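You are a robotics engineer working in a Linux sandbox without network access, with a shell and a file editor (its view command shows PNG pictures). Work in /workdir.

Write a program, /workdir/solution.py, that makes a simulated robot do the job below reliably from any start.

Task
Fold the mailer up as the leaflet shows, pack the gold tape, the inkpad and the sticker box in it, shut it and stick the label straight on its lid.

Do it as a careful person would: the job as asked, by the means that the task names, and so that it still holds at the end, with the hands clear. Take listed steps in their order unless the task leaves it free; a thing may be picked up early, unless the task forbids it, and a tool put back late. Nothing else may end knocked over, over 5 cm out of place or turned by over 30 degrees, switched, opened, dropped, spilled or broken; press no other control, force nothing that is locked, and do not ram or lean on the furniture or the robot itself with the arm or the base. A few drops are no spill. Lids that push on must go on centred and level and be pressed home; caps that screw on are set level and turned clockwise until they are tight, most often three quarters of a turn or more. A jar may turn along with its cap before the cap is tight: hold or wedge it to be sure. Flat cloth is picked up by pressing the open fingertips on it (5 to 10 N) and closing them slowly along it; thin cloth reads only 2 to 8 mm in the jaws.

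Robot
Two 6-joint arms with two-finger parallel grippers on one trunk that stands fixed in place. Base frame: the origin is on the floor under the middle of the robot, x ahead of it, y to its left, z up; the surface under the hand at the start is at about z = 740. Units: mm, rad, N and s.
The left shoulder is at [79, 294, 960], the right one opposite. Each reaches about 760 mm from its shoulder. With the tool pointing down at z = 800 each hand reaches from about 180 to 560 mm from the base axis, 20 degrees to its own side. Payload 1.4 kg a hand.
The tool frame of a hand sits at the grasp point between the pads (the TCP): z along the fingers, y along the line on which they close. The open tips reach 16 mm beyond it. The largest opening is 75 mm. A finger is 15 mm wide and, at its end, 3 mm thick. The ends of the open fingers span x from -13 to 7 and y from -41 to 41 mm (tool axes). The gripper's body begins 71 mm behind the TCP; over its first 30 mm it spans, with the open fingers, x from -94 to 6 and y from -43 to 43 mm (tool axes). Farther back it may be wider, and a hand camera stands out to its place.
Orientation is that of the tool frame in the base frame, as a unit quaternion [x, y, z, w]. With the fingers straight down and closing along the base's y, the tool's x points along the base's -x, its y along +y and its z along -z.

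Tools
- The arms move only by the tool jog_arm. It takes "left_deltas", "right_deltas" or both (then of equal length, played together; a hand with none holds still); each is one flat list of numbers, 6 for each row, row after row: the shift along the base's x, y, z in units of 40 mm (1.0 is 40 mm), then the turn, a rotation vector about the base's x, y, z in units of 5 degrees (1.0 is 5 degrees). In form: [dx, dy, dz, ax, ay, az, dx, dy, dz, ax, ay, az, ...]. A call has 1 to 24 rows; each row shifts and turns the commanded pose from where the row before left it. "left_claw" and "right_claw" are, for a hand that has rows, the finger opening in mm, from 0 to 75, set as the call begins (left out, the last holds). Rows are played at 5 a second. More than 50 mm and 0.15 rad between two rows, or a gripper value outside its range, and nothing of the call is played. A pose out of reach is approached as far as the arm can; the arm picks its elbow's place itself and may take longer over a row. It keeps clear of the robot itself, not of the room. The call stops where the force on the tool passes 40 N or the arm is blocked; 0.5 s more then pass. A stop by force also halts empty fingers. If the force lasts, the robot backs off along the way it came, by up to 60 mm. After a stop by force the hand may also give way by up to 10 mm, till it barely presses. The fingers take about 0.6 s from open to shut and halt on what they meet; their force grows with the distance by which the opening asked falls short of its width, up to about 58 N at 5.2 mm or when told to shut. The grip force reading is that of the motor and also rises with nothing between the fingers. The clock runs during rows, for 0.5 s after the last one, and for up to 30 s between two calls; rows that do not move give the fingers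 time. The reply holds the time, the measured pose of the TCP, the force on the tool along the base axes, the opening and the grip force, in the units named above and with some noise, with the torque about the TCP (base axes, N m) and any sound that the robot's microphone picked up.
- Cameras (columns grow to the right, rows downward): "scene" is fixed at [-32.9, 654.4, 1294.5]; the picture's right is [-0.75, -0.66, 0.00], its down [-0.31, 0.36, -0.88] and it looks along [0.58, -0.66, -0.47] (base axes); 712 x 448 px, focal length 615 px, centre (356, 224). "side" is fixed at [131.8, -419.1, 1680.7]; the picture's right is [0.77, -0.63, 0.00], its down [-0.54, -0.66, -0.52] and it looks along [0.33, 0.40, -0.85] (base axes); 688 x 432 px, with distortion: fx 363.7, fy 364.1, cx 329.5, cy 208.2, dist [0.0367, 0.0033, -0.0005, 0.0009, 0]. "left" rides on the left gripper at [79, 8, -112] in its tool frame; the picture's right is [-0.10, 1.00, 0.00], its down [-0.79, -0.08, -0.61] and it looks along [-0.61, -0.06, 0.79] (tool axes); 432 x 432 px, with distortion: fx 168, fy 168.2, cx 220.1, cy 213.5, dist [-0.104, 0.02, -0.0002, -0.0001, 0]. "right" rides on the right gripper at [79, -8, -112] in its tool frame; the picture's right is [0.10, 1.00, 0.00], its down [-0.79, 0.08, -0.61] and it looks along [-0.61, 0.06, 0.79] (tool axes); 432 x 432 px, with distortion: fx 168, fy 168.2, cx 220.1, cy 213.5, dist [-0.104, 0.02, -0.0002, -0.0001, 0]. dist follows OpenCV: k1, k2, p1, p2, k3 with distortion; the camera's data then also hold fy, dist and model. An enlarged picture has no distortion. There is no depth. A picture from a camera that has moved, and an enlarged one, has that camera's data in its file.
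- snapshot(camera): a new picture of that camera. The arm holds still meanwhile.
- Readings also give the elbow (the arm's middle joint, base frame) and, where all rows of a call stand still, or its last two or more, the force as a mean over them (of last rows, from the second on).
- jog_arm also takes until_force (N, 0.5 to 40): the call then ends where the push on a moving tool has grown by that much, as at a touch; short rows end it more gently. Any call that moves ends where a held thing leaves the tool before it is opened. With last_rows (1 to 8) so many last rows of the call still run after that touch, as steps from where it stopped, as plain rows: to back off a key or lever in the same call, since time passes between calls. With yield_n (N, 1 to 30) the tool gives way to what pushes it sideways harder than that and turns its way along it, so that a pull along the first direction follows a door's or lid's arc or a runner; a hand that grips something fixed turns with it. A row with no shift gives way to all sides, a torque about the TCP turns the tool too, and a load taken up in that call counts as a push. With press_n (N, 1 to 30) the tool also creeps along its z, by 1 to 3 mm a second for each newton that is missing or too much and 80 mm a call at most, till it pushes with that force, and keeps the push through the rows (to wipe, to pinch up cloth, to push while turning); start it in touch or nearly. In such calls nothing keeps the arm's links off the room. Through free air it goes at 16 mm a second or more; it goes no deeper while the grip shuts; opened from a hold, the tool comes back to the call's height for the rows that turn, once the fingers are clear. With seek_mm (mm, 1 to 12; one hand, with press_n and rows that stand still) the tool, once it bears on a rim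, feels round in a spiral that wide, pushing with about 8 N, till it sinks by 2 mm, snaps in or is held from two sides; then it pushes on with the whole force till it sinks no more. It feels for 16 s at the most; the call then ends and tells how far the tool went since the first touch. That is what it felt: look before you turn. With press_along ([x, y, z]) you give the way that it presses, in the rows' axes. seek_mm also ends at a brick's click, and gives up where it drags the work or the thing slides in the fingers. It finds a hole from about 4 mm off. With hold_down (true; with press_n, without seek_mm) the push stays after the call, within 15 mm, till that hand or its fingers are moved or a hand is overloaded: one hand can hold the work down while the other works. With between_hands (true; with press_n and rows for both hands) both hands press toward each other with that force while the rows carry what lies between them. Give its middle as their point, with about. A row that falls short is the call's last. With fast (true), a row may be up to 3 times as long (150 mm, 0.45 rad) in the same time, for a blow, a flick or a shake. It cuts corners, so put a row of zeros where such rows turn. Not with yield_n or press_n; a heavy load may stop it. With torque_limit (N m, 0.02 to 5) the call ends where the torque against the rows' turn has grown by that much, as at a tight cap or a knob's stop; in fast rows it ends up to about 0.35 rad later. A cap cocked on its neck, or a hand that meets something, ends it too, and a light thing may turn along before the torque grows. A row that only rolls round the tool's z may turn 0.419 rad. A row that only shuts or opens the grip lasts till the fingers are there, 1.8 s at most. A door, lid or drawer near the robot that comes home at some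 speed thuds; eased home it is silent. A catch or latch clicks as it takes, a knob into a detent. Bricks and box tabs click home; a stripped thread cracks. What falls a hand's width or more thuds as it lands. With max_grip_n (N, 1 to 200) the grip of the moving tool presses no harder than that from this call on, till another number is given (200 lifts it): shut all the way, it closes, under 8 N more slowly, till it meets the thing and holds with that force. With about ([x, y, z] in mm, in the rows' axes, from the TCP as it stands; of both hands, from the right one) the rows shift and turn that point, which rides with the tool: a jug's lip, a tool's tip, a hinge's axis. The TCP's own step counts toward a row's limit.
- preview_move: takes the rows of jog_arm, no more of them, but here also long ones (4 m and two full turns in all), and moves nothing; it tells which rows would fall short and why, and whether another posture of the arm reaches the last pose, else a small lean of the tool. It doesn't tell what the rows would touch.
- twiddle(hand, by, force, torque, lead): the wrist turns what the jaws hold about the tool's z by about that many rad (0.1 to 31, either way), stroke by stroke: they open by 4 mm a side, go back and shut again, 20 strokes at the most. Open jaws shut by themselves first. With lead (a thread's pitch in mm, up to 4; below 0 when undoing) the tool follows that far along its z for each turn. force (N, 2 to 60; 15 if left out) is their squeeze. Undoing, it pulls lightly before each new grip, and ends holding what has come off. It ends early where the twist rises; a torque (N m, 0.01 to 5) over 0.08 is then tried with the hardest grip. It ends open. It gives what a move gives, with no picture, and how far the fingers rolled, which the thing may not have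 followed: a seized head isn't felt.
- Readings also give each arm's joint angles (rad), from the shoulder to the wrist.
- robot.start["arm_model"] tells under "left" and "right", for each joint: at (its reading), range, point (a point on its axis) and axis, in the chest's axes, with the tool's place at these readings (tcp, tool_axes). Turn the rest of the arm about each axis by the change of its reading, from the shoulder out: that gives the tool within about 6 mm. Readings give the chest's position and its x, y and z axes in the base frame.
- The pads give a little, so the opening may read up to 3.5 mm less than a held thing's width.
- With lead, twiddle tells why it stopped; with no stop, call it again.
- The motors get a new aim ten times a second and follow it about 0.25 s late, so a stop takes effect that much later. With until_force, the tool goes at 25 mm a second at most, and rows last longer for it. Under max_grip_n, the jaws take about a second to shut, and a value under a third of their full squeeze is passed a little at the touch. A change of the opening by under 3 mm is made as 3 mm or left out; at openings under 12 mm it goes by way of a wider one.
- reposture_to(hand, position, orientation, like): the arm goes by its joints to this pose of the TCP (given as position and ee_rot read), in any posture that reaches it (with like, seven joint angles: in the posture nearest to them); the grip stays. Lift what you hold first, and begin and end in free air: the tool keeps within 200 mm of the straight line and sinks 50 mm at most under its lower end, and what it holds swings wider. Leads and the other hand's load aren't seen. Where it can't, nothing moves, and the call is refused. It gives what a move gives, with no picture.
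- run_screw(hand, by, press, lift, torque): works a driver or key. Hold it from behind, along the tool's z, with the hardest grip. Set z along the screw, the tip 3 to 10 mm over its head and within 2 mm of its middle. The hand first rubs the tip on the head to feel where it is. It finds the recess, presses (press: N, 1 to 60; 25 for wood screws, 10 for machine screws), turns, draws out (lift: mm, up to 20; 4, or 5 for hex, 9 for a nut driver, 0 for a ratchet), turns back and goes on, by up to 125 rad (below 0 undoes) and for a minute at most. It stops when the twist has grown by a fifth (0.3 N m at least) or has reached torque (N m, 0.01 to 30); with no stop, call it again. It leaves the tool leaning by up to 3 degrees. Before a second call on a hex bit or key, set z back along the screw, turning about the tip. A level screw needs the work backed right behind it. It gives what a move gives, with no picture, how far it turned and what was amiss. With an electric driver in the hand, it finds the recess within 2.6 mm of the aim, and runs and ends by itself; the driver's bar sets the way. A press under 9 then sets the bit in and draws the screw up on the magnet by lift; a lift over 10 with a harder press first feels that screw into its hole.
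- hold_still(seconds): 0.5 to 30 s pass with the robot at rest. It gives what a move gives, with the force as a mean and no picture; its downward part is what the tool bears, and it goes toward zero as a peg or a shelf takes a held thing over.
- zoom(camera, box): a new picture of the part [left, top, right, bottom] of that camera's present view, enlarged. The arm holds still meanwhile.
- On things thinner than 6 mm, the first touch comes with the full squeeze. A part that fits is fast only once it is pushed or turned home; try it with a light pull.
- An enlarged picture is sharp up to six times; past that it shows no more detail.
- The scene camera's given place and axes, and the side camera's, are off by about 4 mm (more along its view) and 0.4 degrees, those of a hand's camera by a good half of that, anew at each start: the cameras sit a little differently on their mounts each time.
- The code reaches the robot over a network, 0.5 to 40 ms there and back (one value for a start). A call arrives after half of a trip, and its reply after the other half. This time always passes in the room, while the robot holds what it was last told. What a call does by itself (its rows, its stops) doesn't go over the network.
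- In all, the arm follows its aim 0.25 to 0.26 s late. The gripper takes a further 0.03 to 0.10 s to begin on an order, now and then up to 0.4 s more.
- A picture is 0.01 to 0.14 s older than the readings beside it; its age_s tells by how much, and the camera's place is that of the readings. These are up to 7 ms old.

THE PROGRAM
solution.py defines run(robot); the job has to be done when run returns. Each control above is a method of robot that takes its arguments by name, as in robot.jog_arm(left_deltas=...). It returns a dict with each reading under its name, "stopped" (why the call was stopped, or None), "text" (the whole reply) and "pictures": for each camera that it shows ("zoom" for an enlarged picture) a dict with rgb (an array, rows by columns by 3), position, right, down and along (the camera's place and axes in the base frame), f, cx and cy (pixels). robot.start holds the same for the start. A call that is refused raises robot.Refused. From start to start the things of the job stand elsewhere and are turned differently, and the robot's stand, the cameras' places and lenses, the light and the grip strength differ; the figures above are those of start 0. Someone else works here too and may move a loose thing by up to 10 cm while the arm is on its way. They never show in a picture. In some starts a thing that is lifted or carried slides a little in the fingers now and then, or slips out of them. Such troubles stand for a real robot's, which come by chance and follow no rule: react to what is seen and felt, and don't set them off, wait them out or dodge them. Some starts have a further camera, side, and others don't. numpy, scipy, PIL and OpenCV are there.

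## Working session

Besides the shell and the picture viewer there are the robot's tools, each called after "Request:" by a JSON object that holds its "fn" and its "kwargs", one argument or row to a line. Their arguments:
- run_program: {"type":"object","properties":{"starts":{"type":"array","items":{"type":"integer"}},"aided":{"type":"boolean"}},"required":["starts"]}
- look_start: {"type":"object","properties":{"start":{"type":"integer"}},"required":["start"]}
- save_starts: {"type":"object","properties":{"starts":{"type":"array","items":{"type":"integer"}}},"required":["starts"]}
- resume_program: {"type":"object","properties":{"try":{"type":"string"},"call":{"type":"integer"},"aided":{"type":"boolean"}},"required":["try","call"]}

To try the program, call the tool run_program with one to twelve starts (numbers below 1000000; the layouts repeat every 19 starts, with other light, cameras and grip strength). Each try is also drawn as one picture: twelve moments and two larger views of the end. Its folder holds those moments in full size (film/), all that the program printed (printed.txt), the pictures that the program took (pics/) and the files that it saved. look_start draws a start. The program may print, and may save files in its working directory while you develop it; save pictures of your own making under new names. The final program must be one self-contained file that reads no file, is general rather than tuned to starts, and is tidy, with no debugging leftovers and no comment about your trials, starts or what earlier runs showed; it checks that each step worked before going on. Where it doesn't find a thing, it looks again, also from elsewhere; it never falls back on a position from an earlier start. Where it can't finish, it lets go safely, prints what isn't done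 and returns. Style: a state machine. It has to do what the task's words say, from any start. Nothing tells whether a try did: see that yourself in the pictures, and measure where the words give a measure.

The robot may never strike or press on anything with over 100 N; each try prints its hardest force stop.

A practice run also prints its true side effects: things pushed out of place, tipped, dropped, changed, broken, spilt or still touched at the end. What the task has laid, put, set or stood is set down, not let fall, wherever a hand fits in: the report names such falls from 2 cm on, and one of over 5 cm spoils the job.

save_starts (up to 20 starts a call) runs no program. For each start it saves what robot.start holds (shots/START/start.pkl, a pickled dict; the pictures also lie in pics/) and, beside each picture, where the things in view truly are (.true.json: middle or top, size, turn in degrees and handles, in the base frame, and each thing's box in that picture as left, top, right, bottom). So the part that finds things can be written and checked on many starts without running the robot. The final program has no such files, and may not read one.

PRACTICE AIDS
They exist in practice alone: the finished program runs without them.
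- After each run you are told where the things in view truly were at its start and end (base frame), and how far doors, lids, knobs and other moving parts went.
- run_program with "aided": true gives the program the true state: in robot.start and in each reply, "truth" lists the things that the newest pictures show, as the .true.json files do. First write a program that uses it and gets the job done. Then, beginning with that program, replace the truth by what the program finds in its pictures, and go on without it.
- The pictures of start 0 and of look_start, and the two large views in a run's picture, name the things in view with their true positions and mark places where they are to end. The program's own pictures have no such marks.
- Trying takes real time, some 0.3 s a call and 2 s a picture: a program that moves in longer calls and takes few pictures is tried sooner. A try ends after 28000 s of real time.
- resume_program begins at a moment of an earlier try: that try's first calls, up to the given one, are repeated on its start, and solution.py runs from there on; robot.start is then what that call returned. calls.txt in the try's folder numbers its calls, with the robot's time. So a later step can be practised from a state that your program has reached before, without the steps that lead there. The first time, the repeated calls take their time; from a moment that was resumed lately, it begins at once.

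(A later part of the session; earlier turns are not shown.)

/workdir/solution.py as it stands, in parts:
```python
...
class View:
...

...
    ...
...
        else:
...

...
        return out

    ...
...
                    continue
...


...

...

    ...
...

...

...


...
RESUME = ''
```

View /tmp/m.png

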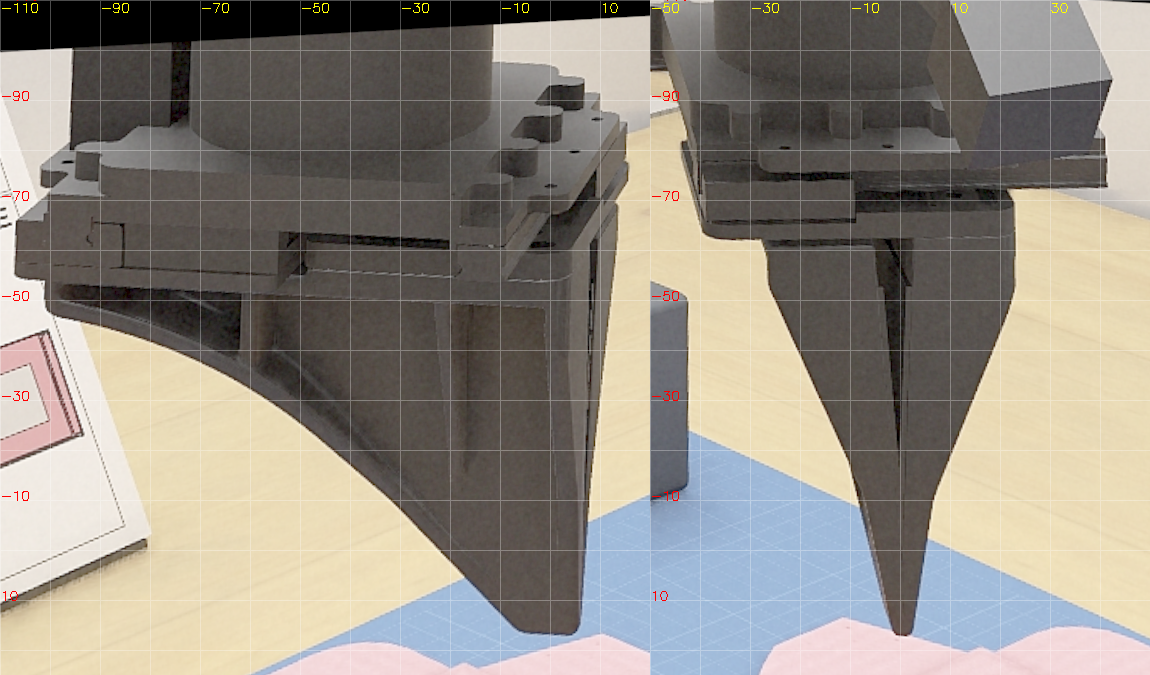

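```bash
cd /workdir; cat > src/a_base.py <<'EOF'
import cv2
import numpy as np
from scipy.spatial import ConvexHull
from scipy.spatial.transform import Rotation

X, Y, Z = np.eye(3)
DEG = np.pi / 180


class Trouble(Exception):
    """A step did not work out."""


# ---------------------------------------------------------------- geometry

def vec(*values):
    return np.array(values, float)


def unit(v):
    v = np.asarray(v, float)
    return v / (np.linalg.norm(v, axis=-1, keepdims=True) + 1e-12)


def cross(a, b):
    a, b = np.asarray(a), np.asarray(b)
    return a[..., [1, 2, 0]] * b[..., [2, 0, 1]] - a[..., [2, 0, 1]] * b[..., [1, 2, 0]]


def turn(v):
    """Rotation matrix of a rotation vector."""
    angle = np.sqrt(v[0] ** 2 + v[1] ** 2 + v[2] ** 2)
    if angle < 1e-12:
        return np.eye(3)
    x, y, z = v[0] / angle, v[1] / angle, v[2] / angle
    k = np.array([[0, -z, y], [z, 0, -x], [-y, x, 0]])
    return np.eye(3) + np.sin(angle) * k + (1 - np.cos(angle)) * (k @ k)


def turn_of(m):
    """Rotation vector of a rotation matrix."""
    v = vec(m[2, 1] - m[1, 2], m[0, 2] - m[2, 0], m[1, 0] - m[0, 1]) / 2
    sine, cosine = np.linalg.norm(v), (m[0, 0] + m[1, 1] + m[2, 2] - 1) / 2
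    if cosine < -0.9:
        return Rotation.from_matrix(m[:3, :3]).as_rotvec()
    return v * (np.arctan2(sine, cosine) / sine if sine > 1e-9 else 1.0)


def frame(place=(0, 0, 0), axes=None):
    t = np.eye(4)
    t[:3, 3] = place
    if axes is not None:
        t[:3, :3] = axes
    return t


def inverse(t):
    return frame(-t[:3, :3].T @ t[:3, 3], t[:3, :3].T)


def carry(t, points):
    return np.asarray(points, float) @ t[:3, :3].T + t[:3, 3]


def about(point, v):
    """The motion that turns by the rotation vector v round a point."""
    m = turn(v)
    return frame(point - m @ point, m)


def nudge(six):
    """A small motion given as a shift in mm and a turn in mrad."""
    return frame(six[:3], turn(six[3:] / 1000))


def shifted(t, by):
    return frame(t[:3, 3] + by, t[:3, :3])


def blend(a, b, share):
    spin = turn_of(b[:3, :3] @ a[:3, :3].T)
    return frame(a[:3, 3] + share * (b[:3, 3] - a[:3, 3]), turn(share * spin) @ a[:3, :3])


def gap(a, b):
    """Distance and angle between two frames."""
    return np.linalg.norm(b[:3, 3] - a[:3, 3]), np.linalg.norm(turn_of(b[:3, :3] @ a[:3, :3].T))


def wrapped(angle, period=2 * np.pi):
    return (angle + period / 2) % period - period / 2


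def heading(t):
    return np.arctan2(t[1, 0], t[0, 0])


def twist_columns(t, at):
    """How a point and the axes with it move per mm and mrad of a nudge of frame t."""
    axes = t[:3, :3]
    out = np.zeros((6, 6))
    out[:3, :3] = axes
    out[:3, 3:] = cross(axes.T, at - t[:3, 3]).T / 1000
    out[3:, 3:] = axes / 1000
    return out


class Belief:
    """One Gaussian estimate of all that the pictures calibrate, kept in named blocks."""

    def __init__(self):
        self.mean, self.cov, self.blocks = np.zeros(0), np.zeros((0, 0)), {}

    def __getitem__(self, name):
        return self.mean[self.blocks[name]]

    def reset(self, name, mean, spread):
        mean = np.atleast_1d(np.array(mean, float))
        if name not in self.blocks:
            self.blocks[name] = slice(len(self.mean), len(self.mean) + len(mean))
            self.mean = np.pad(self.mean, (0, len(mean)))
            self.cov = np.pad(self.cov, (0, len(mean)))
        block = self.blocks[name]
        self.mean[block] = mean
        self.cov[block, :] = self.cov[:, block] = 0
        self.loosen(name, spread)

    def loosen(self, name, spread):
        block = self.blocks[name]
        self.cov[block, block] += np.diag(np.ones(block.stop - block.start) * np.square(spread))

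    def spread(self, name):
        return np.sqrt(np.diag(self.cov)[self.blocks[name]])
EOF
cat > src/b_arm.py <<'EOF'


# ---------------------------------------------------------------- the robot

TIP = 16.0                      # hand frames in this program sit at the fingertips
JOINTS = [0, 1, 3, 4, 5, 6]
MID_POSTURE = vec(0.6, 0.7, 1.3, 0.8, 1.57, 0.4)
DOWN = np.diag([-1.0, 1.0, -1.0])


def hull(*levels):
    """Planes and corners of a convex solid made of rectangles (z, x0, x1, y0, y1)."""
    corners = vec(*[(x, y, z) for z, x0, x1, y0, y1 in levels for x in (x0, x1) for y in (y0, y1)])
    return np.unique(ConvexHull(corners).equations.round(6), axis=0), corners


FINGER = [hull((0, -6.5, 6, 0, 2.2), (-28, -33, 6.5, 0, 7.5)),
          hull((-28, -33, 6.5, 0, 7.5), (-54, -60, 6.5, 0, 18)),
          hull((-54, -60, 6.5, 0, 18), (-71, -94, 6.5, 0, 24), (-87, -94, 6.5, 0, 24))]
BODY = [hull((-85, -94, 6, -43, 43), (-112, -94, 6, -43, 43)),
        hull((-112, -96, -12, -33, 33), (-215, -78, -12, -33, 33)),
        hull((-112, 64, 110, -26, 26), (-160, 64, 110, -26, 26)),
        hull((-128, -12, 70, -14, 14), (-148, -12, 70, -14, 14))]


class Arm:
    """Kinematics of one arm, its errors as calibrated so far, and what it was last told."""

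    def __init__(self, name, start, belief):
        model = start["arm_model"][name]
        chest = frame(start["chest position"], Rotation.from_matrix(np.transpose(start["chest axes"])).as_matrix())
        self.name, self.side, self.belief = name, (1 if name == "left" else -1), belief
        self.zero = vec(*model["at"])[JOINTS]
        self.limits = vec(*model["range"])[JOINTS]
        self.points = carry(chest, vec(*model["point"])[JOINTS])
        self.axes = unit(vec(*model["axis"])[JOINTS]) @ chest[:3, :3].T
        self.tool = chest @ frame(model["tcp"], Rotation.from_matrix(np.transpose(model["tool_axes"])).as_matrix())
        self.mount = frame(-TIP * Z) @ inverse(self.tool) @ camera_frame(start["pictures"][name])
        self.q, self.aim, self.sent = self.zero.copy(), self.zero.copy(), self.zero.copy()
        self.way = np.zeros(6)                                  # how each joint last turned
        self.drag = np.tile(vec(8, 20, 16, 11, 13, 12) / 1000, (2, 1))  # lag by friction, down and up
        self.claw = self.width = start[name + "_grip_width"]
        belief.reset(name + " zero", np.zeros(6), [12, 12, 12, 35, 35, 35])
        belief.reset(name + " gain", np.zeros(6), 8)
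        belief.reset(name + " sag", [0, 1, 1, 3, 0, 0], [0.01, 1, 1.5, 6, 6, 0.01])
        belief.reset(name + " play", [3, 1.3, 0.6, 0.6, 1.5, 1], 1)
        belief.reset(name + " foot", np.zeros(6), [5, 5, 5, 10, 12, 10])
        belief.reset(name + " lens", np.zeros(6), [1.5, 1.5, 1.5, 4, 4, 4])

    def chain(self, q):
        """The TCP frame, joint axes and joint points as the robot itself reckons them."""
        t, axes, points = np.eye(4), np.empty((6, 3)), np.empty((6, 3))
        for i in range(6):
            axes[i], points[i] = t[:3, :3] @ self.axes[i], t[:3, :3] @ self.points[i] + t[:3, 3]
            t = t @ about(self.points[i], self.axes[i] * (q[i] - self.zero[i]))
        return t @ self.tool, axes, points

    def load(self, q):
        """Rough torque of the arm's own weight on each joint."""
        t, axes, points = self.chain(q)
        centres = vec(points[0], points[1:3].mean(0), points[2:4].mean(0), points[3], points[5],
                      carry(t, [-35, 0, -90]))
        weights = vec(0, 15, 10, 4.5, 4, 7)[:, None]
        moments = np.cumsum((centres * weights)[::-1], 0)[::-1] - points * np.cumsum(weights[::-1], 0)[::-1]
        return (cross(moments, -Z) * axes).sum(1) / 1000

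    def error(self, q, way):
        b, n = self.belief, self.name
        return (b[n + " zero"] + b[n + " gain"] * (q - MID_POSTURE) + b[n + " sag"] * self.load(q)
                - b[n + " play"] * way) / 1000

    def linkage(self, angles):
        """Fingertip frame, axes and points for the angles that the links truly have."""
        foot = frame(self.points[0]) @ nudge(self.belief[self.name + " foot"]) @ frame(-self.points[0])
        t, axes, points = self.chain(angles)
        return foot @ t @ frame(TIP * Z), axes @ foot[:3, :3].T, carry(foot, points)

    def hand(self):
        """Where the fingertips truly are."""
        return self.linkage(self.q + self.error(self.q, self.way))[0]

    def goal(self):
        """Where the fingertips were last told to be."""
        return self.linkage(self.aim + self.error(self.aim, 0))[0]

    def solve(self, target, seed):
        """Joint readings that bring the fingertips to a frame, or None."""
        angles = seed + self.error(seed, 0)
        for _ in range(30):
            t, axes, points = self.linkage(angles)
            miss = np.r_[target[:3, 3] - t[:3, 3], 200 * turn_of(target[:3, :3] @ t[:3, :3].T)]
            if abs(miss).max() < 0.03:
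                q = angles - self.error(angles - self.error(angles, 0), 0)
                return q if self.room(q) > 0.04 else None
            j = np.vstack([cross(axes, t[:3, 3] - points).T, 200 * axes.T])
            step = np.linalg.solve(j.T @ j + 4 * np.eye(6), j.T @ miss)
            angles = angles + step * min(1, 0.5 / abs(step).max())
            angles = np.clip(angles, self.limits[:, 0] - 0.1, self.limits[:, 1] + 0.1)
            angles[2] = max(angles[2], 0.3)
        return None

    def room(self, q):
        """How far the nearest joint is from its end."""
        return min((q - self.limits[:, 0]).min(), (self.limits[:, 1] - q).min(), q[2] - 0.3)

    def solids(self, t, width):
        """The hand's convex parts at frame t, each as (frame, planes, corners)."""
        parts = [(t, *solid) for solid in BODY]
        for side in (1, -1):
            finger = t @ frame(side * width / 2 * Y, np.diag([1.0, side, 1.0]))
            parts += [(finger, *solid) for solid in FINGER]
        return parts

    def read(self, reply):
        q = vec(*reply[self.name + "_joint angles"])[JOINTS]
        moved = abs(q - self.q) > 0.003
        pushed = abs(self.sent - q) > 0.4 * self.drag.mean(0)
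        self.way = np.where(moved, np.sign(np.where(pushed, self.sent - q, q - self.q)), self.way)
        self.q, self.width = q, reply[self.name + "_grip_width"]
        self.force = vec(*reply.get(self.name + "_mean force", reply[self.name + "_wrist_force"]))

    def lead(self, way):
        """The extra command that overcomes each joint's friction."""
        return np.where(way > 0, self.drag[1], self.drag[0]) * way


def camera_frame(picture):
    axes = np.transpose([picture["right"], picture["down"], picture["along"]])
    return frame(picture["position"], Rotation.from_matrix(axes).as_matrix())


class Rig:
    """Moves the fingertips of one or both arms along paths given in the true base frame."""

    def __init__(self, robot, belief):
        self.robot, self.belief = robot, belief
        self.left, self.right = (Arm(name, robot.start, belief) for name in ("left", "right"))
        self.arms = (self.left, self.right)

    def other(self, arm):
        return self.right if arm is self.left else self.left

    def send(self, orders, claws=None, **options):
        """Plays rows of joint commands, given per arm."""
        claws = claws or {}
        count = max(len(rows) for rows in orders.values())
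        tracks = {arm: [arm.sent] + list(rows) + [rows[-1]] * (count - len(rows)) for arm, rows in orders.items()}
        steps = {arm: [] for arm in tracks}
        for k in range(count):
            gaps = [gap(arm.chain(t[k])[0], arm.chain(t[k + 1])[0]) for arm, t in tracks.items()]
            pieces = int(max(max(d / 47, a / 0.142) for d, a in gaps)) + 1
            for arm, t in tracks.items():
                steps[arm] += [t[k] + (t[k + 1] - t[k]) * (i + 1) / pieces for i in range(pieces)]
        total = len(next(iter(steps.values())))
        for first in range(0, total, 24):
            call = dict(options)
            for arm, rows in steps.items():
                deltas, before = [], arm.chain(arm.sent)[0]
                for q in rows[first:first + 24]:
                    after = arm.chain(q)[0]
                    deltas += list((after[:3, 3] - before[:3, 3]) / 40)
                    deltas += list(turn_of(after[:3, :3] @ before[:3, :3].T) / (5 * DEG))
                    before, arm.sent = after, q
                call[arm.name + "_deltas"] = [float(d) for d in deltas]
                if arm in claws and first == 0:
                    call[arm.name + "_claw"] = arm.claw = float(claws[arm])
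            reply = self.robot.jog_arm(**call)
            for arm in self.arms:
                arm.read(reply)
            if reply["stopped"]:
                raise Trouble("a move was stopped: %s" % reply["stopped"])

    def trace(self, paths, speed):
        """Joint readings, row by row, along straight lines through each arm's frames."""
        rows = {arm: [arm.aim] for arm in paths}
        before = {arm: arm.goal() for arm in paths}
        for k in range(max(len(path) for path in paths.values())):
            after = {arm: path[min(k, len(path) - 1)] for arm, path in paths.items()}
            gaps = [gap(before[arm], after[arm]) for arm in paths]
            count = int(max(max(d / (speed / 5), a / min(0.13, speed / 600)) for d, a in gaps) + 0.99) or 1
            for arm in paths:
                for i in range(count):
                    q = arm.solve(blend(before[arm], after[arm], (i + 1) / count), rows[arm][-1])
                    if q is None:
                        raise Trouble("the %s hand cannot reach %s" % (arm.name, after[arm][:3, 3].round()))
                    rows[arm].append(q)
            before = after
        return rows

    def play(self, rows, claws=None, rest=0, **options):
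        """Runs joint rows with the lead that friction and play call for."""
        orders = {}
        for arm, qs in rows.items():
            way, orders[arm] = np.clip((arm.sent - arm.aim) / arm.drag.mean(0), -1, 1), []
            for a, b in zip(qs, qs[1:]):
                way = np.clip(way + (b - a) / 0.0005, -1, 1)
                orders[arm].append(b + arm.lead(way) + way * self.belief[arm.name + " play"] / 1000)
            orders[arm] += orders[arm][-1:] * rest
            arm.aim = qs[-1]
        self.send(orders, claws, **options)

    def move(self, arm, *path, speed=120, claw=None, rest=0, **options):
        self.play(self.trace({arm: path}, speed), None if claw is None else {arm: claw}, rest, **options)

    def move_both(self, paths, speed=120, claws=None, rest=0):
        self.play(self.trace(paths, speed), claws, rest)

    def grip(self, arm, width, rows=3, **options):
        self.send({arm: [arm.sent] * rows}, {arm: width}, **options)

    def learn_drag(self, arm):
        """After a move through free air, notes how far each joint has stayed behind."""
        lag = arm.sent - arm.q
        for j in np.flatnonzero(abs(arm.sent - arm.aim) > 0.9 * arm.drag.min(0)):
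            up = int(arm.sent[j] > arm.aim[j])
            seen = np.clip(lag[j] if up else -lag[j], 0.6 * arm.drag[up, j], 1.8 * arm.drag[up, j])
            arm.drag[up, j] += 0.2 * (seen - arm.drag[up, j])

    def settle(self, *arms, within=0.8, tries=4):
        """In free air, creeps on till the fingertips are where they were told to be."""
        for _ in range(tries):
            orders = {}
            for arm in arms:
                distance, angle = gap(arm.hand(), arm.goal())
                if distance < within and angle < 0.02:
                    continue
                miss = arm.aim - arm.q + arm.way * self.belief[arm.name + " play"] / 1000
                way = np.sign(miss)
                onward = way * (arm.sent - arm.q) > 0.5 * arm.drag.mean(0)
                order = np.where(onward, arm.sent + miss, arm.q + miss + 0.85 * arm.lead(way))
                orders[arm] = [np.where(abs(miss) > 0.0008, order, arm.sent)] * 2
            if not orders:
                return
            self.send(orders)
EOF
cat > src/c_card.py <<'EOF'


# ---------------------------------------------------------------- the mailer
# Its frame lies on the board under the middle of its floor: x toward the lid, y to the left.

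CARD = 3.0


def mirrored(half):
    return half + [(x, -y) for x, y in half[::-1] if y]


class Panel:
    """A stiff piece of the blank, hinged to its parent; its outline is that of the flat blank."""

    def __init__(self, name, parent, pivot, axis, outline):
        self.name, self.parent = name, parent
        self.pivot, self.axis = vec(*pivot, CARD / 2), vec(*axis)
        self.outline = vec(*outline)
        if cv2.contourArea(self.outline.astype("f4"), True) < 0:
            self.outline = self.outline[::-1]
        self.corner = self.outline.min(0) - 2
        self.mask = np.zeros((2 * (self.outline.max(0) + 2 - self.corner)).astype(int)[::-1], np.uint8)
        cv2.fillPoly(self.mask, [np.round(2 * (self.outline - self.corner)).astype(np.int32)], 1)

    def covers(self, points):
        cell = np.clip(np.round(2 * (points[:, :2] - self.corner)), 0, vec(*self.mask.shape[::-1]) - 1).astype(int)
        return self.mask[cell[:, 1], cell[:, 0]] > 0


def blank():
    notch = [(-91.3, 0), (-92.1, 4.2), (-94.5, 7.8), (-98.1, 10.2), (-102.3, 11)]
    flap = [(202.3, 74.5), (227, 74.5), (234.6, 72.7), (240.8, 68.2), (245, 62), (247, 54.5)]
    ear = [(54.5, 87.4), (54.5, 130.5), (58.5, 134.7), (85, 134.7), (98.6, 109), (100.4, 87.4)]
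    wing = [(105, 79.4), (108, 90.5), (117.8, 102.3), (133, 113.4), (147.5, 121.1), (181.2, 121.1), (195.4, 79.4)]
    panels = [Panel("floor", None, (0, 0), Z, mirrored([(-51.5, 90.9), (51.5, 90.9)])),
              Panel("front", "floor", (-51.5, 0), Y, mirrored(notch + [(-102.3, 87.4), (-51.5, 87.4)])),
              Panel("back", "floor", (51.5, 0), -Y, mirrored([(51.5, 87.4), (102.3, 87.4)])),
              Panel("lid", "back", (102.3, 0), -Y, mirrored([(102.3, 79.4), (202.3, 79.4)])),
              Panel("flap", "lid", (202.3, 0), -Y, mirrored(flap))]
    for side, s in (("left ", 1), ("right ", -1)):
        for name, parent, outline in (
                ("front ear", "front", [(-x, y) for x, y in ear]),
                ("back ear", "back", ear),
                ("wing", "lid", wing),
                ("outer", "floor", [(-51.5, 90.9), (-53, 97), (-53, 141.9), (53, 141.9), (53, 97), (51.5, 90.9)]),
                ("top", side + "outer", [(-48.5, 141.9), (-48.5, 148.5), (48.5, 148.5), (48.5, 141.9)]),
                ("inner", side + "top", [(-48.5, 148.5), (-45.8, 197.5), (45.8, 197.5), (48.5, 148.5)])):
            panels.append(Panel(side + name, parent, (0, s * outline[0][1]), s * X, [(x, s * y) for x, y in outline]))
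    return {panel.name: panel for panel in panels}


PANELS = blank()
HINGES = list(PANELS)[1:]


def rim_of(panel):
    """Points along a panel's outline, their outward normals, and which lie on a cut edge."""
    points, normals = [], []
    for a, b in zip(panel.outline, np.roll(panel.outline, -1, 0)):
        length = np.linalg.norm(b - a)
        if length > 7:
            along = (b - a) / length
            for s in np.linspace(2.5, length - 2.5, max(2, int(length / 3.5))):
                points.append([*(a + s * along), CARD / 2])
                normals.append([along[1], -along[0], 0])
    points, normals = vec(*points), vec(*normals)
    kin = [p for p in PANELS.values() if p.parent == panel.name or p.name == panel.parent]
    cut = ~np.any([p.covers(points + 0.8 * normals) for p in kin], 0)
    return points, normals, cut


RIMS = {name: rim_of(panel) for name, panel in PANELS.items()}


def panel_frames(base, angles):
    """For each panel, the motion from the flat blank to where it is at these hinge angles."""
    frames = {"floor": base}
    for name in HINGES:
        panel = PANELS[name]
        frames[name] = frames[panel.parent] @ about(panel.pivot, panel.axis * angles.get(name, 0) * DEG)
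    return frames


def card_depth(frames, eye, rays, skip=None):
    """How far each ray runs, in its own lengths, till it meets a panel."""
    depth = np.full(len(rays), np.inf)
    for k, (name, panel) in enumerate(PANELS.items()):
        start, ways = carry(inverse(frames[name]), eye), rays @ frames[name][:3, :3]
        reach = (CARD / 2 - start[2]) / np.where(abs(ways[:, 2]) < 1e-9, 1e-9, ways[:, 2])
        hit = (reach > 0) & (reach < depth) & panel.covers(start + reach[:, None] * ways)
        if skip is not None:
            hit &= skip != k
        depth[hit] = reach[hit]
    return depth
EOF
cat > src/d_sight.py <<'EOF'


# ---------------------------------------------------------------- sight

class View:
    """A picture, with the camera and the arms as they stood when it was taken."""

    def __init__(self, rig, camera, picture):
        self.rig, self.belief, self.camera = rig, rig.belief, camera
        self.rgb = np.asarray(picture["rgb"]).astype(np.float32)
        self.size = vec(*self.rgb.shape[1::-1])
        self.focal = vec(picture["f"], picture.get("fy", picture["f"]))
        self.centre = vec(picture["cx"], picture["cy"]) - 0.5
        self.dist = vec(*picture["dist"]) if picture.get("dist") is not None else np.zeros(5)
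        self.given = camera_frame(picture)
        self.arm = next((arm for arm in rig.arms if arm.name == camera), None)
        self.postures = {arm: (arm.q.copy(), arm.way.copy(), arm.width) for arm in rig.arms}
        if camera + " lens" not in self.belief.blocks:
            self.belief.reset(camera + " lens", np.zeros(6), [3, 3, 6, 5, 5, 5])
        self.belief.reset("shake", np.zeros(6), [0.3, 0.3, 0.3, 1.5, 1.5, 1.5] if self.arm else 0.2)
        self.update()

    def update(self):
        """Places the camera by the present belief."""
        carrier = self.given
        if self.arm:
            q, way, _ = self.postures[self.arm]
            carrier = self.arm.linkage(q + self.arm.error(q, way))[0] @ nudge(self.belief["shake"]) @ self.arm.mount
        else:
            carrier = carrier @ nudge(self.belief["shake"])
        self.frame = carrier @ nudge(self.belief[self.camera + " lens"])
        self.eye = self.frame[:3, 3]

    def sway(self):
        """How the camera shifts and turns with each number of the belief."""
        blocks, name = self.belief.blocks, self.camera
        out = np.zeros((6, len(self.belief.mean)))
        out[:, blocks[name + " lens"]] = out[:, blocks["shake"]] = twist_columns(self.frame, self.eye)
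        if self.arm:
            q, way, _ = self.postures[self.arm]
            hand, axes, points = self.arm.linkage(q + self.arm.error(q, way))
            joints = np.vstack([cross(axes, self.eye - points).T, axes.T]) / 1000
            for block, factor in (("zero", 1), ("gain", q - MID_POSTURE), ("sag", self.arm.load(q)), ("play", -way)):
                out[:, blocks[name + " " + block]] = joints * factor
            out[:, blocks[name + " foot"]] = twist_columns(frame(self.arm.points[0]), self.eye)
            out[:, blocks["shake"]] = twist_columns(hand, self.eye)
        return out

    def project(self, points):
        local = (np.asarray(points, float) - self.eye) @ self.frame[:3, :3]
        flat = np.clip(local[..., :2] / np.maximum(local[..., 2:], 1e-3), -8, 8)
        x, y = flat[..., 0], flat[..., 1]
        r = x * x + y * y
        k1, k2, p1, p2, k3 = self.dist
        grow = np.maximum(1 + r * (k1 + r * (k2 + r * k3)), 0.6)
        bent = np.stack([x * grow + 2 * p1 * x * y + p2 * (r + 2 * x * x),
                         y * grow + p1 * (r + 2 * y * y) + 2 * p2 * x * y], -1)
        return np.clip(self.centre + self.focal * bent, -9999, 9999)

    def rays(self, pixels):
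        bent = (np.asarray(pixels, float).reshape(-1, 1, 2) - self.centre) / self.focal
        flat = cv2.undistortPoints(bent, np.eye(3), self.dist).reshape(-1, 2)
        return unit(np.c_[flat, np.ones(len(flat))]) @ self.frame[:3, :3].T

    def on_level(self, pixels, height):
        rays = self.rays(pixels)
        return self.eye + rays * ((height - self.eye[2]) / np.minimum(rays[:, 2:], -1e-3))

    def shows(self, pixels, margin=3):
        return ((pixels >= margin) & (pixels <= self.size - 1 - margin)).all(-1)

    def sample(self, pixels, image=None):
        grid = np.asarray(pixels, np.float32)
        return cv2.remap(self.rgb if image is None else image, grid[..., 0], grid[..., 1], cv2.INTER_LINEAR,
                         borderMode=cv2.BORDER_REPLICATE)

    def hidden(self, points, margin=3.0):
        """Which points an arm hides."""
        hidden, rays = np.zeros(len(points), bool), points - self.eye
        for arm, (q, way, width) in self.postures.items():
            hand, _, joints = arm.linkage(q + arm.error(q, way))
            for k, (t, planes, _) in enumerate(arm.solids(hand, width)):
                if arm is self.arm and k in (2, 3):
                    continue
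                height = planes[:, :3] @ carry(inverse(t), self.eye) + planes[:, 3] - margin
                rate = rays @ (t[:3, :3] @ planes[:, :3].T) + 1e-9
                reach = -height / rate
                enter = np.maximum(np.where(rate < 0, reach, 0).max(1), 0)
                hidden |= enter < np.minimum(np.where(rate > 0, reach, 1).min(1), 1)
            for a, b in zip(joints[:4], joints[1:5]):
                for ball in np.linspace(a, b, int(np.linalg.norm(b - a) / 35) + 2) - self.eye:
                    share = np.clip(rays @ ball / (rays * rays).sum(1), 0, 1)
                    hidden |= np.linalg.norm(share[:, None] * rays - ball, axis=1) < 55
        return hidden


def is_pink(rgb):
    r, g, b = np.moveaxis(np.log(rgb + 8), -1, 0)
    return (r - g > 0.08) & (r + b - 2 * g > 0.1) & (r - b > -0.06) & (rgb[..., 0] > 45)


class Mailer:
    """Where the mailer is and how far each crease is bent, kept up to date from pictures."""

    def __init__(self, belief, board):
        self.belief, self.board = belief, board
        belief.reset("place", np.zeros(3), 100)
        belief.reset("level", np.zeros(3), 0.05)
        for name in HINGES:
            self.expect(name, 0, 0.05)

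    def expect(self, name, angle, spread):
        self.belief.reset(name, angle, spread)

    def angle(self, name):
        return float(self.belief[name][0])

    def angles(self):
        return {name: self.angle(name) for name in HINGES}

    @property
    def frame(self):
        (x, y, spin), (z, roll, pitch) = self.belief["place"], self.belief["level"]
        return frame([x, y, self.board + z], turn(Z * spin * DEG) @ turn(vec(roll, pitch, 0) * DEG))

    def frames(self):
        return panel_frames(self.frame, self.angles())

    def edges(self, view, frames):
        """Outline points that this view should show against something other than card."""
        owners, locals_, points, outward, tangents, banded = [], [], [], [], [], []
        for k, (name, (rim, normals, cut)) in enumerate(RIMS.items()):
            t = frames[name]
            sight = unit(carry(inverse(t), view.eye) - rim)
            along = cross(Z, normals)
            across = unit(cross(along, sight))
            across *= np.sign((across * normals).sum(1))[:, None]
            local = rim + CARD / 2 * np.where(cut[:, None], np.sign(sight[:, 2:]) * Z, across)
            keep = abs(sight[:, 2]) > 0.15
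            owners.append(np.full(keep.sum(), k))
            locals_.append(local[keep])
            points.append(carry(t, local[keep]))
            outward.append(across[keep] @ t[:3, :3].T)
            tangents.append(along[keep] @ t[:3, :3].T)
            banded.append((cut * (sight * normals).sum(1) * CARD)[keep])
        owners, locals_, points, outward, tangents, banded = map(
            np.concatenate, (owners, locals_, points, outward, tangents, banded))
        distance = np.linalg.norm(points - view.eye, axis=1)
        pixel = (distance / view.focal[0])[:, None]
        good = view.shows(view.project(points), 5) & ~view.hidden(points)
        for inset in (0, 2):
            good &= card_depth(frames, view.eye, unit(points - inset * pixel * outward - view.eye), owners) > distance - 3
        clear = np.ones(len(points), bool)
        for reach in (1.5, 4):
            clear &= np.isinf(card_depth(frames, view.eye, unit(points + reach * pixel * outward - view.eye), owners))
        good &= clear
        return owners[good], locals_[good], points[good], outward[good], tangents[good]

    def slopes(self, view, frames, owners, points, normals):
        """Change of each point's pixel along its normal with each number of the belief."""
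        pixels = view.project(points)
        gradient = np.stack([((view.project(points + 0.1 * axis) - pixels) * normals).sum(1) * 10
                             for axis in (X, Y, Z)], 1)
        slopes = -np.c_[gradient, cross(points - view.eye, gradient)] @ view.sway()
        blocks, base = self.belief.blocks, frames["floor"]
        moment = cross(points - base[:3, 3], gradient) * DEG
        slopes[:, blocks["place"]] = np.c_[gradient[:, :2], moment[:, 2]]
        slopes[:, blocks["level"]] = np.c_[gradient[:, 2], moment @ base[:3, :2]]
        for k, name in enumerate(PANELS):
            mine = owners == k
            while name != "floor" and mine.any():
                panel, t = PANELS[name], frames[name]
                swing = cross(t[:3, :3] @ panel.axis, points[mine] - carry(t, panel.pivot))
                slopes[mine, blocks[name].start] = (swing * gradient[mine]).sum(1) * DEG
                name = panel.parent
        return slopes

    def match(self, view):
        """Fits the model to the card's outline in a view. Gives the points found and looked for."""
        belief = self.belief
        prior, stiffness = belief.mean.copy(), np.linalg.inv(belief.cov)
        pink, cov = is_pink(view.rgb).astype(np.float32), belief.cov
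        widest = None
        for shrink in (1, 0.7, 0.45, 0.25, 0.12, 0, 0):
            frames = self.frames()
            owners, locals_, points, outward, tangents = self.edges(view, frames)
            if len(points) < 8:
                belief.mean = prior
                return 0, len(points)
            pixels = view.project(points)
            normals = unit((view.project(points + tangents) - pixels)[:, ::-1] * [1, -1])
            normals *= np.sign(((view.project(points + outward) - pixels) * normals).sum(1))[:, None]
            slopes = self.slopes(view, frames, owners, points, normals)
            doubt = np.sqrt(((slopes @ belief.cov) * slopes).sum(1))
            reach = np.clip(2.5 * doubt, 0, 36) * shrink + 3
            offsets, found = find_edges(view, pink, pixels, normals, reach)
            scale = np.maximum(0.6, (reach - 3) / 5)[found]
            a, b, step = slopes[found], offsets[found], np.zeros(len(prior))
            for _ in range(6):
                weights = 1 / (scale ** 2 + (b - a @ step) ** 2) / 3
                curvature = stiffness + a.T @ (a * weights[:, None])
                step = np.linalg.solve(curvature, a.T @ (weights * b) + stiffness @ (prior - belief.mean))
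            belief.mean = belief.mean + step
            view.update()
        belief.cov = np.linalg.inv(curvature)
        belief.cov = (belief.cov + belief.cov.T) / 2
        view.marks = pixels, offsets, found
        return int((abs(b - a @ step) < 1).sum()), len(points)


def find_edges(view, pink, pixels, normals, reach):
    """For each pixel, how far along its normal the pink ends, and whether it does within reach."""
    steps = np.arange(-reach.max() - 3, reach.max() + 3.01, 0.5)
    line = pixels[:, None] + normals[:, None] * steps[:, None]
    sums = np.cumsum(view.sample(line, pink), 1)
    drop = 2 * sums[:, 6:-6] - sums[:, :-12] - sums[:, 12:]
    steps = steps[6:-6] + 0.25
    drop[(abs(steps) > reach[:, None]) | ~view.shows(line[:, 6:-6])] = 0
    best = np.argmax(drop - 1.5 * abs(steps) / reach[:, None], 1)
    found = drop[np.arange(len(best)), best] > 4
    fine = np.arange(-2.5, 2.51, 0.25)
    colours = view.sample(pixels[:, None] + normals[:, None] * (steps[best][:, None] + fine)[..., None])
    change = unit(colours[:, -1] - colours[:, 0])
    darker = colours[:, 0, 0] - colours[:, -1, 0] > 0.25 * colours[:, 0, 0]
    change[darker] = -X
    rate = np.maximum((np.diff(colours, axis=1) * change[:, None]).sum(2), 0) ** 2
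    return steps[best] + rate @ (fine[1:] - 0.125) / (rate.sum(1) + 1e-6), found
EOF
cat > src/dev.py <<'EOF'


# ================================================================ DEV ONLY
import pickle, base64, zlib, time, traceback, json
np.set_printoptions(precision=1, suppress=True, linewidth=220)
TN = {"front": "front wall", "back": "back wall", "lid": "lid", "flap": "tuck flap"}
for _s in ("left ", "right "):
    TN.update({_s + "front ear": _s + "front ear", _s + "back ear": _s + "back ear", _s + "wing": _s + "lid wing",
               _s + "outer": _s + "outer wall", _s + "top": _s + "wall top", _s + "inner": _s + "inner wall"})
SHORT = {n: (''.join(w[0] for w in n.split()).upper() if ' ' in n else n) for n in HINGES}


class Tap:
    """Counts calls, keeps the last truth, prints unusual replies."""
    def __init__(self, robot, n=0):
        self._r, self.n, self.start, self.Refused = robot, n, robot.start, robot.Refused
        self.truth = robot.start.get('truth') or []
        self.t = 0
    def __getattr__(self, name):
        if name.startswith('__'): raise AttributeError(name)
        def call(**kw):
            r = getattr(self._r, name)(**kw)
            self.n += 1
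            if r.get('truth'): self.truth = r['truth']
            self.t = r.get('time', self.t)
            if name not in ('zoom', 'snapshot', 'preview_move'):
                self.last = r
                for line in r['text'].split('\n'):
                    if not line.startswith(('time', 'left_', 'right_', 'chest', 'left joints allow', 'right joints allow')):
                        print('   !', self.n, line[:300])
            return r
        return call


def truth_of(tr):
    T = {t['name']: t for t in tr}
    return T, {n: T['mailer ' + TN[n]]['now'] for n in HINGES if 'mailer ' + TN[n] in T}


def overlay(view, mailer, name, scale=2):
    im = cv2.resize(view.rgb.astype('u1')[:, :, ::-1], None, fx=scale, fy=scale, interpolation=cv2.INTER_CUBIC)
    if hasattr(view, 'marks'):
        for p, o, f in zip(*view.marks):
            cv2.circle(im, tuple(np.round((p + .5) * scale - .5).astype(int).tolist()), 1, (0, 255, 0) if f and abs(o) < 1 else (0, 0, 255), -1)
    cv2.imwrite(name, im)


class _P(pickle.Pickler):
    def persistent_id(self, o):
        if isinstance(o, Tap): return 'tap'
        if isinstance(o, type) and globals().get(o.__name__) is o and o.__module__ == Tap.__module__: return 'cls:' + o.__name__


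def dump(obj, name):
    with open(name, 'wb') as f: _P(f).dump(obj)


def undump(data, tap):
    import io
    u = pickle.Unpickler(io.BytesIO(data)); u.persistent_load = lambda p: tap if p == 'tap' else globals()[p[4:]]
    return u.load()
EOF
cat > exp/common.py <<'EOF'


def tool(yaw=0, lean=(0, 0)):
    """Tool axes: pointing down, turned by yaw, then leant so that the body goes toward (x, y) by that many degrees."""
    return turn(vec(-lean[1], lean[0], 0) * DEG) @ turn(Z * yaw * DEG) @ DOWN


class Lab:
    def __init__(s, robot):
        s.belief = Belief(); s.rig = Rig(robot, s.belief); s.m = Mailer(s.belief, 752.0); s.robot = robot
        s.L, s.R = s.rig.arms
    def at(s, x, y, z, yaw=0, lean=(0, 0), R=None):
        return s.m.frame @ frame([x, y, z], tool(yaw, lean) if R is None else R)
    def view(s, cam, box=None):
        r = s.robot.snapshot(camera=cam) if box is None else s.robot.zoom(camera=cam, box=[float(b) for b in box])
        return View(s.rig, cam, list(r['pictures'].values())[0])
    def zoom(s, cam, p=(0, 0, 30), rad=150):
        v = s.fixed[cam]; P = carry(s.m.frame, p); u = v.project(P); h = v.focal[0] * rad / np.linalg.norm(P - v.eye)
        return s.view(cam, np.r_[np.maximum(u - [h, h * .63], 0), np.minimum(u + [h, h * .63], v.size)])
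    def say(s, tag):
        T, A = truth_of(s.robot.truth); m = T.get('mailer')
        print(f'#{s.robot.n} {tag}:', m and (m['centre'], m['yaw'] + 90, m['tilt']), ' '.join(f'{SHORT[n]}={a:.0f}' for n, a in A.items()))
        return m, A
    def see(s, tag, cam='side', p=(0, 0, 30), rad=150, sync=False):
        v = s.zoom(cam, p, rad) if cam in ('side', 'scene') else s.view(cam)
        m, A = s.say(tag)
        for n, a in A.items(): s.m.expect(n, a, .5)
        if sync and m: s.belief.reset('place', [*m['centre'][:2], m['yaw'] + 90], .5)
        dump((v, s.m, s.robot.truth), f'v{s.robot.n}.pkl')
        return A
    def where(s, arm, tag=''):
        h = inverse(s.m.frame) @ arm.hand(); g = inverse(s.m.frame) @ arm.goal()
        print(f'  {tag} {arm.name[0]} at', h[:3, 3], 'goal', g[:3, 3], 'ang', np.degrees(turn_of(h[:3, :3] @ g[:3, :3].T)), 'F', arm.force, 'lag', ((arm.sent - arm.q) * 1000).round(), 'w', arm.width)
    def mark(s, name):
        dump((s, s.robot.n), f'ck_{name}.pkl'); print('CHECKPOINT', name, s.robot.n)
    def setup(s):
        rig = s.rig
        s.fixed = {c: View(rig, c, s.robot.start['pictures'][c]) for c in ('scene', 'side') if c in s.robot.start['pictures']}
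        for v in s.fixed.values(): v.rgb = None
        m, _ = s.say('start')
        s.belief.reset('place', [*m['centre'][:2], m['yaw'] + 90], .3)
        for k, (x, y, z, yaw, lean) in enumerate([(10, 150, 170, -25, (10, 0)), (20, 110, 90, -60, (0, 20)), (-20, 120, 110, 20, (-15, 15)), (60, 120, 70, -20, (15, 30))]):
            rig.move_both({a: [s.at(x, a.side * y, z, a.side * yaw, (lean[0], a.side * lean[1]))] for a in rig.arms}, claws={a: 0 for a in rig.arms} if k == 0 else None, rest=3)
            for a in rig.arms:
                rig.learn_drag(a)
                v = s.view(a.name); before = a.hand(); n = s.m.match(v)
                print(a.name, n, a.hand()[:3, 3] - before[:3, 3], s.belief['place'])
        s.mark('cal')


def run(robot):
    tap = Tap(robot)
    if RESUME:
        lab, tap.n = undump(zlib.decompress(base64.b64decode(RESUME)), tap)
    else:
        lab = Lab(tap); lab.setup()
    try:
        experiment(lab, lab.rig, lab.L, lab.R)
    except Exception:
        traceback.print_exc()
    print(' ' * 1600)
EOF
cat > tools/build.py <<'EOF'
#!/usr/bin/env python3
"""build.py exp/file.py [checkpoint.pkl]  -> solution.py for an experiment"""
import sys,glob,base64,zlib
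src=''.join(open(f).read() for f in sorted(glob.glob('/workdir/src/[a-d]_*.py')))+open('/workdir/src/dev.py').read()+open('/workdir/exp/common.py').read()+'\n\n'+open(sys.argv[1]).read()
res=base64.b64encode(zlib.compress(open(sys.argv[2],'rb').read())).decode() if len(sys.argv)>2 else ''
open('/workdir/solution.py','w').write(src+f'\nRESUME = {res!r}\n')
compile(src,'solution.py','exec')
EOF
chmod +x tools/build.py
cat > exp/e1.py <<'EOF'
def experiment(s, rig, L, R):
    rig.move(L, s.at(-120, 170, 100))
    hold = lambda z: s.at(10, -55, z, 0, (0, -35))
    rig.move(R, hold(60), hold(15), rest=2); s.where(R); rig.settle(R); s.where(R)
    for z in (8, 5, 3, 1, -1, -4, -8, -12):
        rig.move(R, hold(z), speed=30, rest=2); s.where(R)
    s.mark('held')
    f = lambda x, z: s.at(x, 50, z, -90, (-25, 0))
    rig.move(L, f(-112, 50), f(-112, 8), rest=2); rig.settle(L); s.where(L)
    for z in (4, 2, 0, -2):
        rig.move(L, f(-112, z), speed=30, rest=2); s.where(L)
    s.see('down', 'left')
    for x in (-106, -102, -98, -94):
        rig.move(L, f(x, -1), speed=30, rest=2); s.where(L)
    for a in (10, 20, 40):
        rig.move(L, f(-51.5 - 43 * np.cos(a * DEG), 43 * np.sin(a * DEG)), speed=30, rest=2); s.where(L)
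        s.see(f'a{a}', 'left')
    s.see('z', 'side')
EOF
tools/build.py exp/e1.py
```

```text
(no output)
```

Request:
{"fn": "run_program", "kwargs": {
  "starts": [3],
  "aided": true
}}

```text
start 3: the program crashed; ended at 0 s after 0 calls; force stops 0; side effects: none; picture: runs/006_start3/film.png
truly, at the start (base frame, mm): mailer middle [411.0, 23.0, 753.0], turned -89.0 degrees; gold tape middle [512.0, 368.0, 760.0], turned -58.0 degrees; mailer inside top [415.0, 23.0, 755.0], turned -89.0 degrees; inkpad middle [635.0, 299.0, 760.0], turned -61.0 degrees; sticker box middle [556.0, 181.0, 760.0], turned 89.0 degrees; label middle [520.0, -266.0, 827.0], turned -89.0 degrees; mailer right front ear middle [337.0, -88.0, 753.0], turned to -0.0 degrees (shut 90.0, open 0.0); mailer front wall middle [334.0, 21.0, 753.0], turned to 0.0 degrees (shut 90.0, open 0.0); mailer right outer wall middle [413.0, -94.0, 753.0], turned to 0.0 degrees (shut 90.0, open 0.0); mailer right wall top middle [413.0, -123.0, 753.0], turned to -0.0 degrees (shut 90.0, open 0.0); mailer right inner wall middle [414.0, -151.0, 753.0], turned to -0.0 degrees (shut 90.0, open 0.0); mailer left front ear middle [334.0, 131.0, 753.0], turned to -0.0 degrees (shut 90.0, open 0.0); mailer right back ear middle [488.0, -86.0, 753.0], turned to 0.0 degrees (shut 90.0, open 0.0); mailer back wall middle [488.0, 24.0, 753.0], turned to -0.0 degrees (shut 90.0, open 0.0); blue project board middle [484.0, 24.0, 746.0], turned -89.0 degrees; mailer left outer wall middle [409.0, 139.0, 753.0], turned to 0.0 degrees (shut 90.0, open 0.0)
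truly, at the end (base frame, mm): mailer middle [411.0, 23.0, 753.0], turned -89.0 degrees; gold tape middle [512.0, 368.0, 760.0], turned -58.0 degrees; mailer inside top [415.0, 23.0, 755.0], turned -89.0 degrees; inkpad middle [635.0, 299.0, 760.0], turned -61.0 degrees; sticker box middle [556.0, 181.0, 760.0], turned 89.0 degrees; label middle [520.0, -266.0, 827.0], turned -89.0 degrees; mailer right front ear middle [337.0, -88.0, 753.0], turned to -0.0 degrees (shut 90.0, open 0.0); mailer front wall middle [334.0, 21.0, 753.0], turned to 0.0 degrees (shut 90.0, open 0.0); mailer right outer wall middle [413.0, -94.0, 753.0], turned to 0.0 degrees (shut 90.0, open 0.0); mailer right wall top middle [413.0, -123.0, 753.0], turned to -0.0 degrees (shut 90.0, open 0.0); mailer right inner wall middle [414.0, -151.0, 753.0], turned to -0.0 degrees (shut 90.0, open 0.0); mailer left front ear middle [334.0, 131.0, 753.0], turned to -0.0 degrees (shut 90.0, open 0.0); mailer right back ear middle [488.0, -86.0, 753.0], turned to 0.0 degrees (shut 90.0, open 0.0); mailer back wall middle [488.0, 24.0, 753.0], turned to -0.0 degrees (shut 90.0, open 0.0); blue project board middle [484.0, 24.0, 746.0], turned -89.0 degrees; mailer left outer wall middle [409.0, 139.0, 753.0], turned to 0.0 degrees (shut 90.0, open 0.0)
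truly, parts that move: mailer right front ear turns from 90 (shut) to 0 (open) degrees: -0 at the start, -0 to -0 on the way, -0 at the end; mailer front wall turns from 90 (shut) to 0 (open) degrees: 0 at the start, 0 to 0 on the way, 0 at the end; mailer right outer wall turns from 90 (shut) to 0 (open) degrees: 0 at the start, 0 to 0 on the way, 0 at the end; mailer right wall top turns from 90 (shut) to 0 (open) degrees: -0 at the start, -0 to -0 on the way, -0 at the end; mailer right inner wall turns from 90 (shut) to 0 (open) degrees: -0 at the start, -0 to -0 on the way, -0 at the end; mailer left front ear turns from 90 (shut) to 0 (open) degrees: -0 at the start, -0 to -0 on the way, -0 at the end; mailer right back ear turns from 90 (shut) to 0 (open) degrees: 0 at the start, 0 to 0 on the way, 0 at the end; mailer back wall turns from 90 (shut) to 0 (open) degrees: -0 at the start, -0 to -0 on the way, -0 at the end
#0 start: ([411.0, 23.0, 753.0], 1.0, 0) front=0 back=-0 LFE=-0 LO=0 RFE=-0 RBE=0 RO=0 RT=-0 RI=-0
Traceback (most recent call last):
  File "solution.py", line 806, in run
    lab = Lab(tap); lab.setup()
                    ~~~~~~~~~^^
  File "solution.py", line 793, in setup
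    rig.move_both({a: [s.at(x, a.side * y, z, a.side * yaw, (lean[0], a.side * lean[1]))] for a in rig.arms}, claws={a: 0 for a in rig.arms} if k == 0 else None, rest=3)
    ~~~~~~~~~~~~~^^^^^^^^^^^^^^^^^^^^^^^^^^^^^^^^^^^^^^^^^^^^^^^^^^^^^^^^^^^^^^^^^^^^^^^^^^^^^^^^^^^^^^^^^^^^^^^^^^^^^^^^^^^^^^^^^^^^^^^^^^^^^^^^^^^^^^^^^^^^^^^^^^^^^^^^
  File "solution.py", line 339, in move_both
    self.play(self.trace(paths, speed), claws, rest)
              ~~~~~~~~~~^^^^^^^^^^^^^^
  File "solution.py", line 318, in trace
    raise Trouble("the %s hand cannot reach %s" % (arm.name, after[arm][:3, 3].round()))
<run_path>.Trouble: the left hand cannot reach [418. 173. 922.]
```

```bash
cd /workdir; cat > tools/last.sh <<'EOF'
#!/bin/bash
# print the newest run's output
D=$(ls -d /workdir/runs/*/ | sort | tail -1); echo $D; grep -v '^ *$' $D/printed.txt | cut -c1-${1:-230}
EOF
chmod +x tools/last.sh; tools/last.sh; ls runs/006*/ runs/006*/pics
```

```text
/workdir/runs/006_start3/
#0 start: ([411.0, 23.0, 753.0], 1.0, 0) front=0 back=-0 LFE=-0 LO=0 RFE=-0 RBE=0 RO=0 RT=-0 RI=-0
Traceback (most recent call last):
  File "solution.py", line 806, in run
    lab = Lab(tap); lab.setup()
                    ~~~~~~~~~^^
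  File "solution.py", line 793, in setup
    rig.move_both({a: [s.at(x, a.side * y, z, a.side * yaw, (lean[0], a.side * lean[1]))] for a in rig.arms}, claws={a: 0 for a in rig.arms} if k == 0 else None, rest=3)
    ~~~~~~~~~~~~~^^^^^^^^^^^^^^^^^^^^^^^^^^^^^^^^^^^^^^^^^^^^^^^^^^^^^^^^^^^^^^^^^^^^^^^^^^^^^^^^^^^^^^^^^^^^^^^^^^^^^^^^^^^^^^^^^^^^^^^^^^^^^^^^^^^^^^^^^^^^^^^^^^^^^^^^
  File "solution.py", line 339, in move_both
    self.play(self.trace(paths, speed), claws, rest)
              ~~~~~~~~~~^^^^^^^^^^^^^^
  File "solution.py", line 318, in trace
    raise Trouble("the %s hand cannot reach %s" % (arm.name, after[arm][:3, 3].round()))
<run_path>.Trouble: the left hand cannot reach [418. 173. 922.]
runs/006_start3/:
film
film.png
pics
printed.txt
solution.py

runs/006_start3/pics:
000_left.json
000_left.png
000_right.json
000_right.png
000_scene.json
000_scene.png
000_side.json
000_side.png
```

```bash
cd /workdir; cat > tools/dry.py <<'EOF'
#!/usr/bin/env python3
"""kinematic dry run of an experiment in solution.py on a layout"""
import sys,pickle,glob,json,os,numpy as np
G={'__name__':'sol'};exec(compile(open('/workdir/solution.py').read(),'solution.py','exec'),G)
s=int(sys.argv[1])%19;st=pickle.load(open(f'/workdir/shots/{s}/start.pkl','rb'))
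T={}
for f in glob.glob(f'/workdir/shots/{s}/pics/*.true.json'):
    d=json.load(open(f))
    for t in (d if isinstance(d,list) else d['things']): T[t['name']]=t
st['truth']=[T['mailer']]
class Fake:
    start=st;Refused=RuntimeError
    def snapshot(s,camera,box=None): return {'pictures':{camera:st['pictures'][camera]}}
    zoom=snapshot
tm=[0]
def send(self,orders,claws=None,**o):
    tm[0]+=max(map(len,orders.values()))*.2+.5
    for a,r in orders.items():
        a.sent=r[-1];a.q=a.aim.copy();a.force=np.zeros(3)
        if claws and a in claws:a.width=a.claw=claws[a]
G['Rig'].send=send;G['Mailer'].match=lambda *a,**k:(0,0);G['dump']=lambda *a:0
os.chdir('/tmp')
if len(sys.argv)<3: G['print']=lambda *a,**k:0
G['run'](Fake());print('dry done',round(tm[0]),'s')
EOF
chmod +x tools/dry.py; sed -i 's/\[(10, 150, 170, -25, (10, 0)), (20, 110, 90, -60, (0, 20)), (-20, 120, 110, 20, (-15, 15)), (60, 120, 70, -20, (15, 30))\]/[(0, 150, 160, -25, (0, 0)), (20, 110, 90, -60, (0, 20)), (-10, 120, 110, 20, (-15, 15)), (40, 120, 80, -20, (10, 30))]/' exp/common.py; tools/build.py exp/e1.py; tools/dry.py 3
```

```text
dry done 42 s
```

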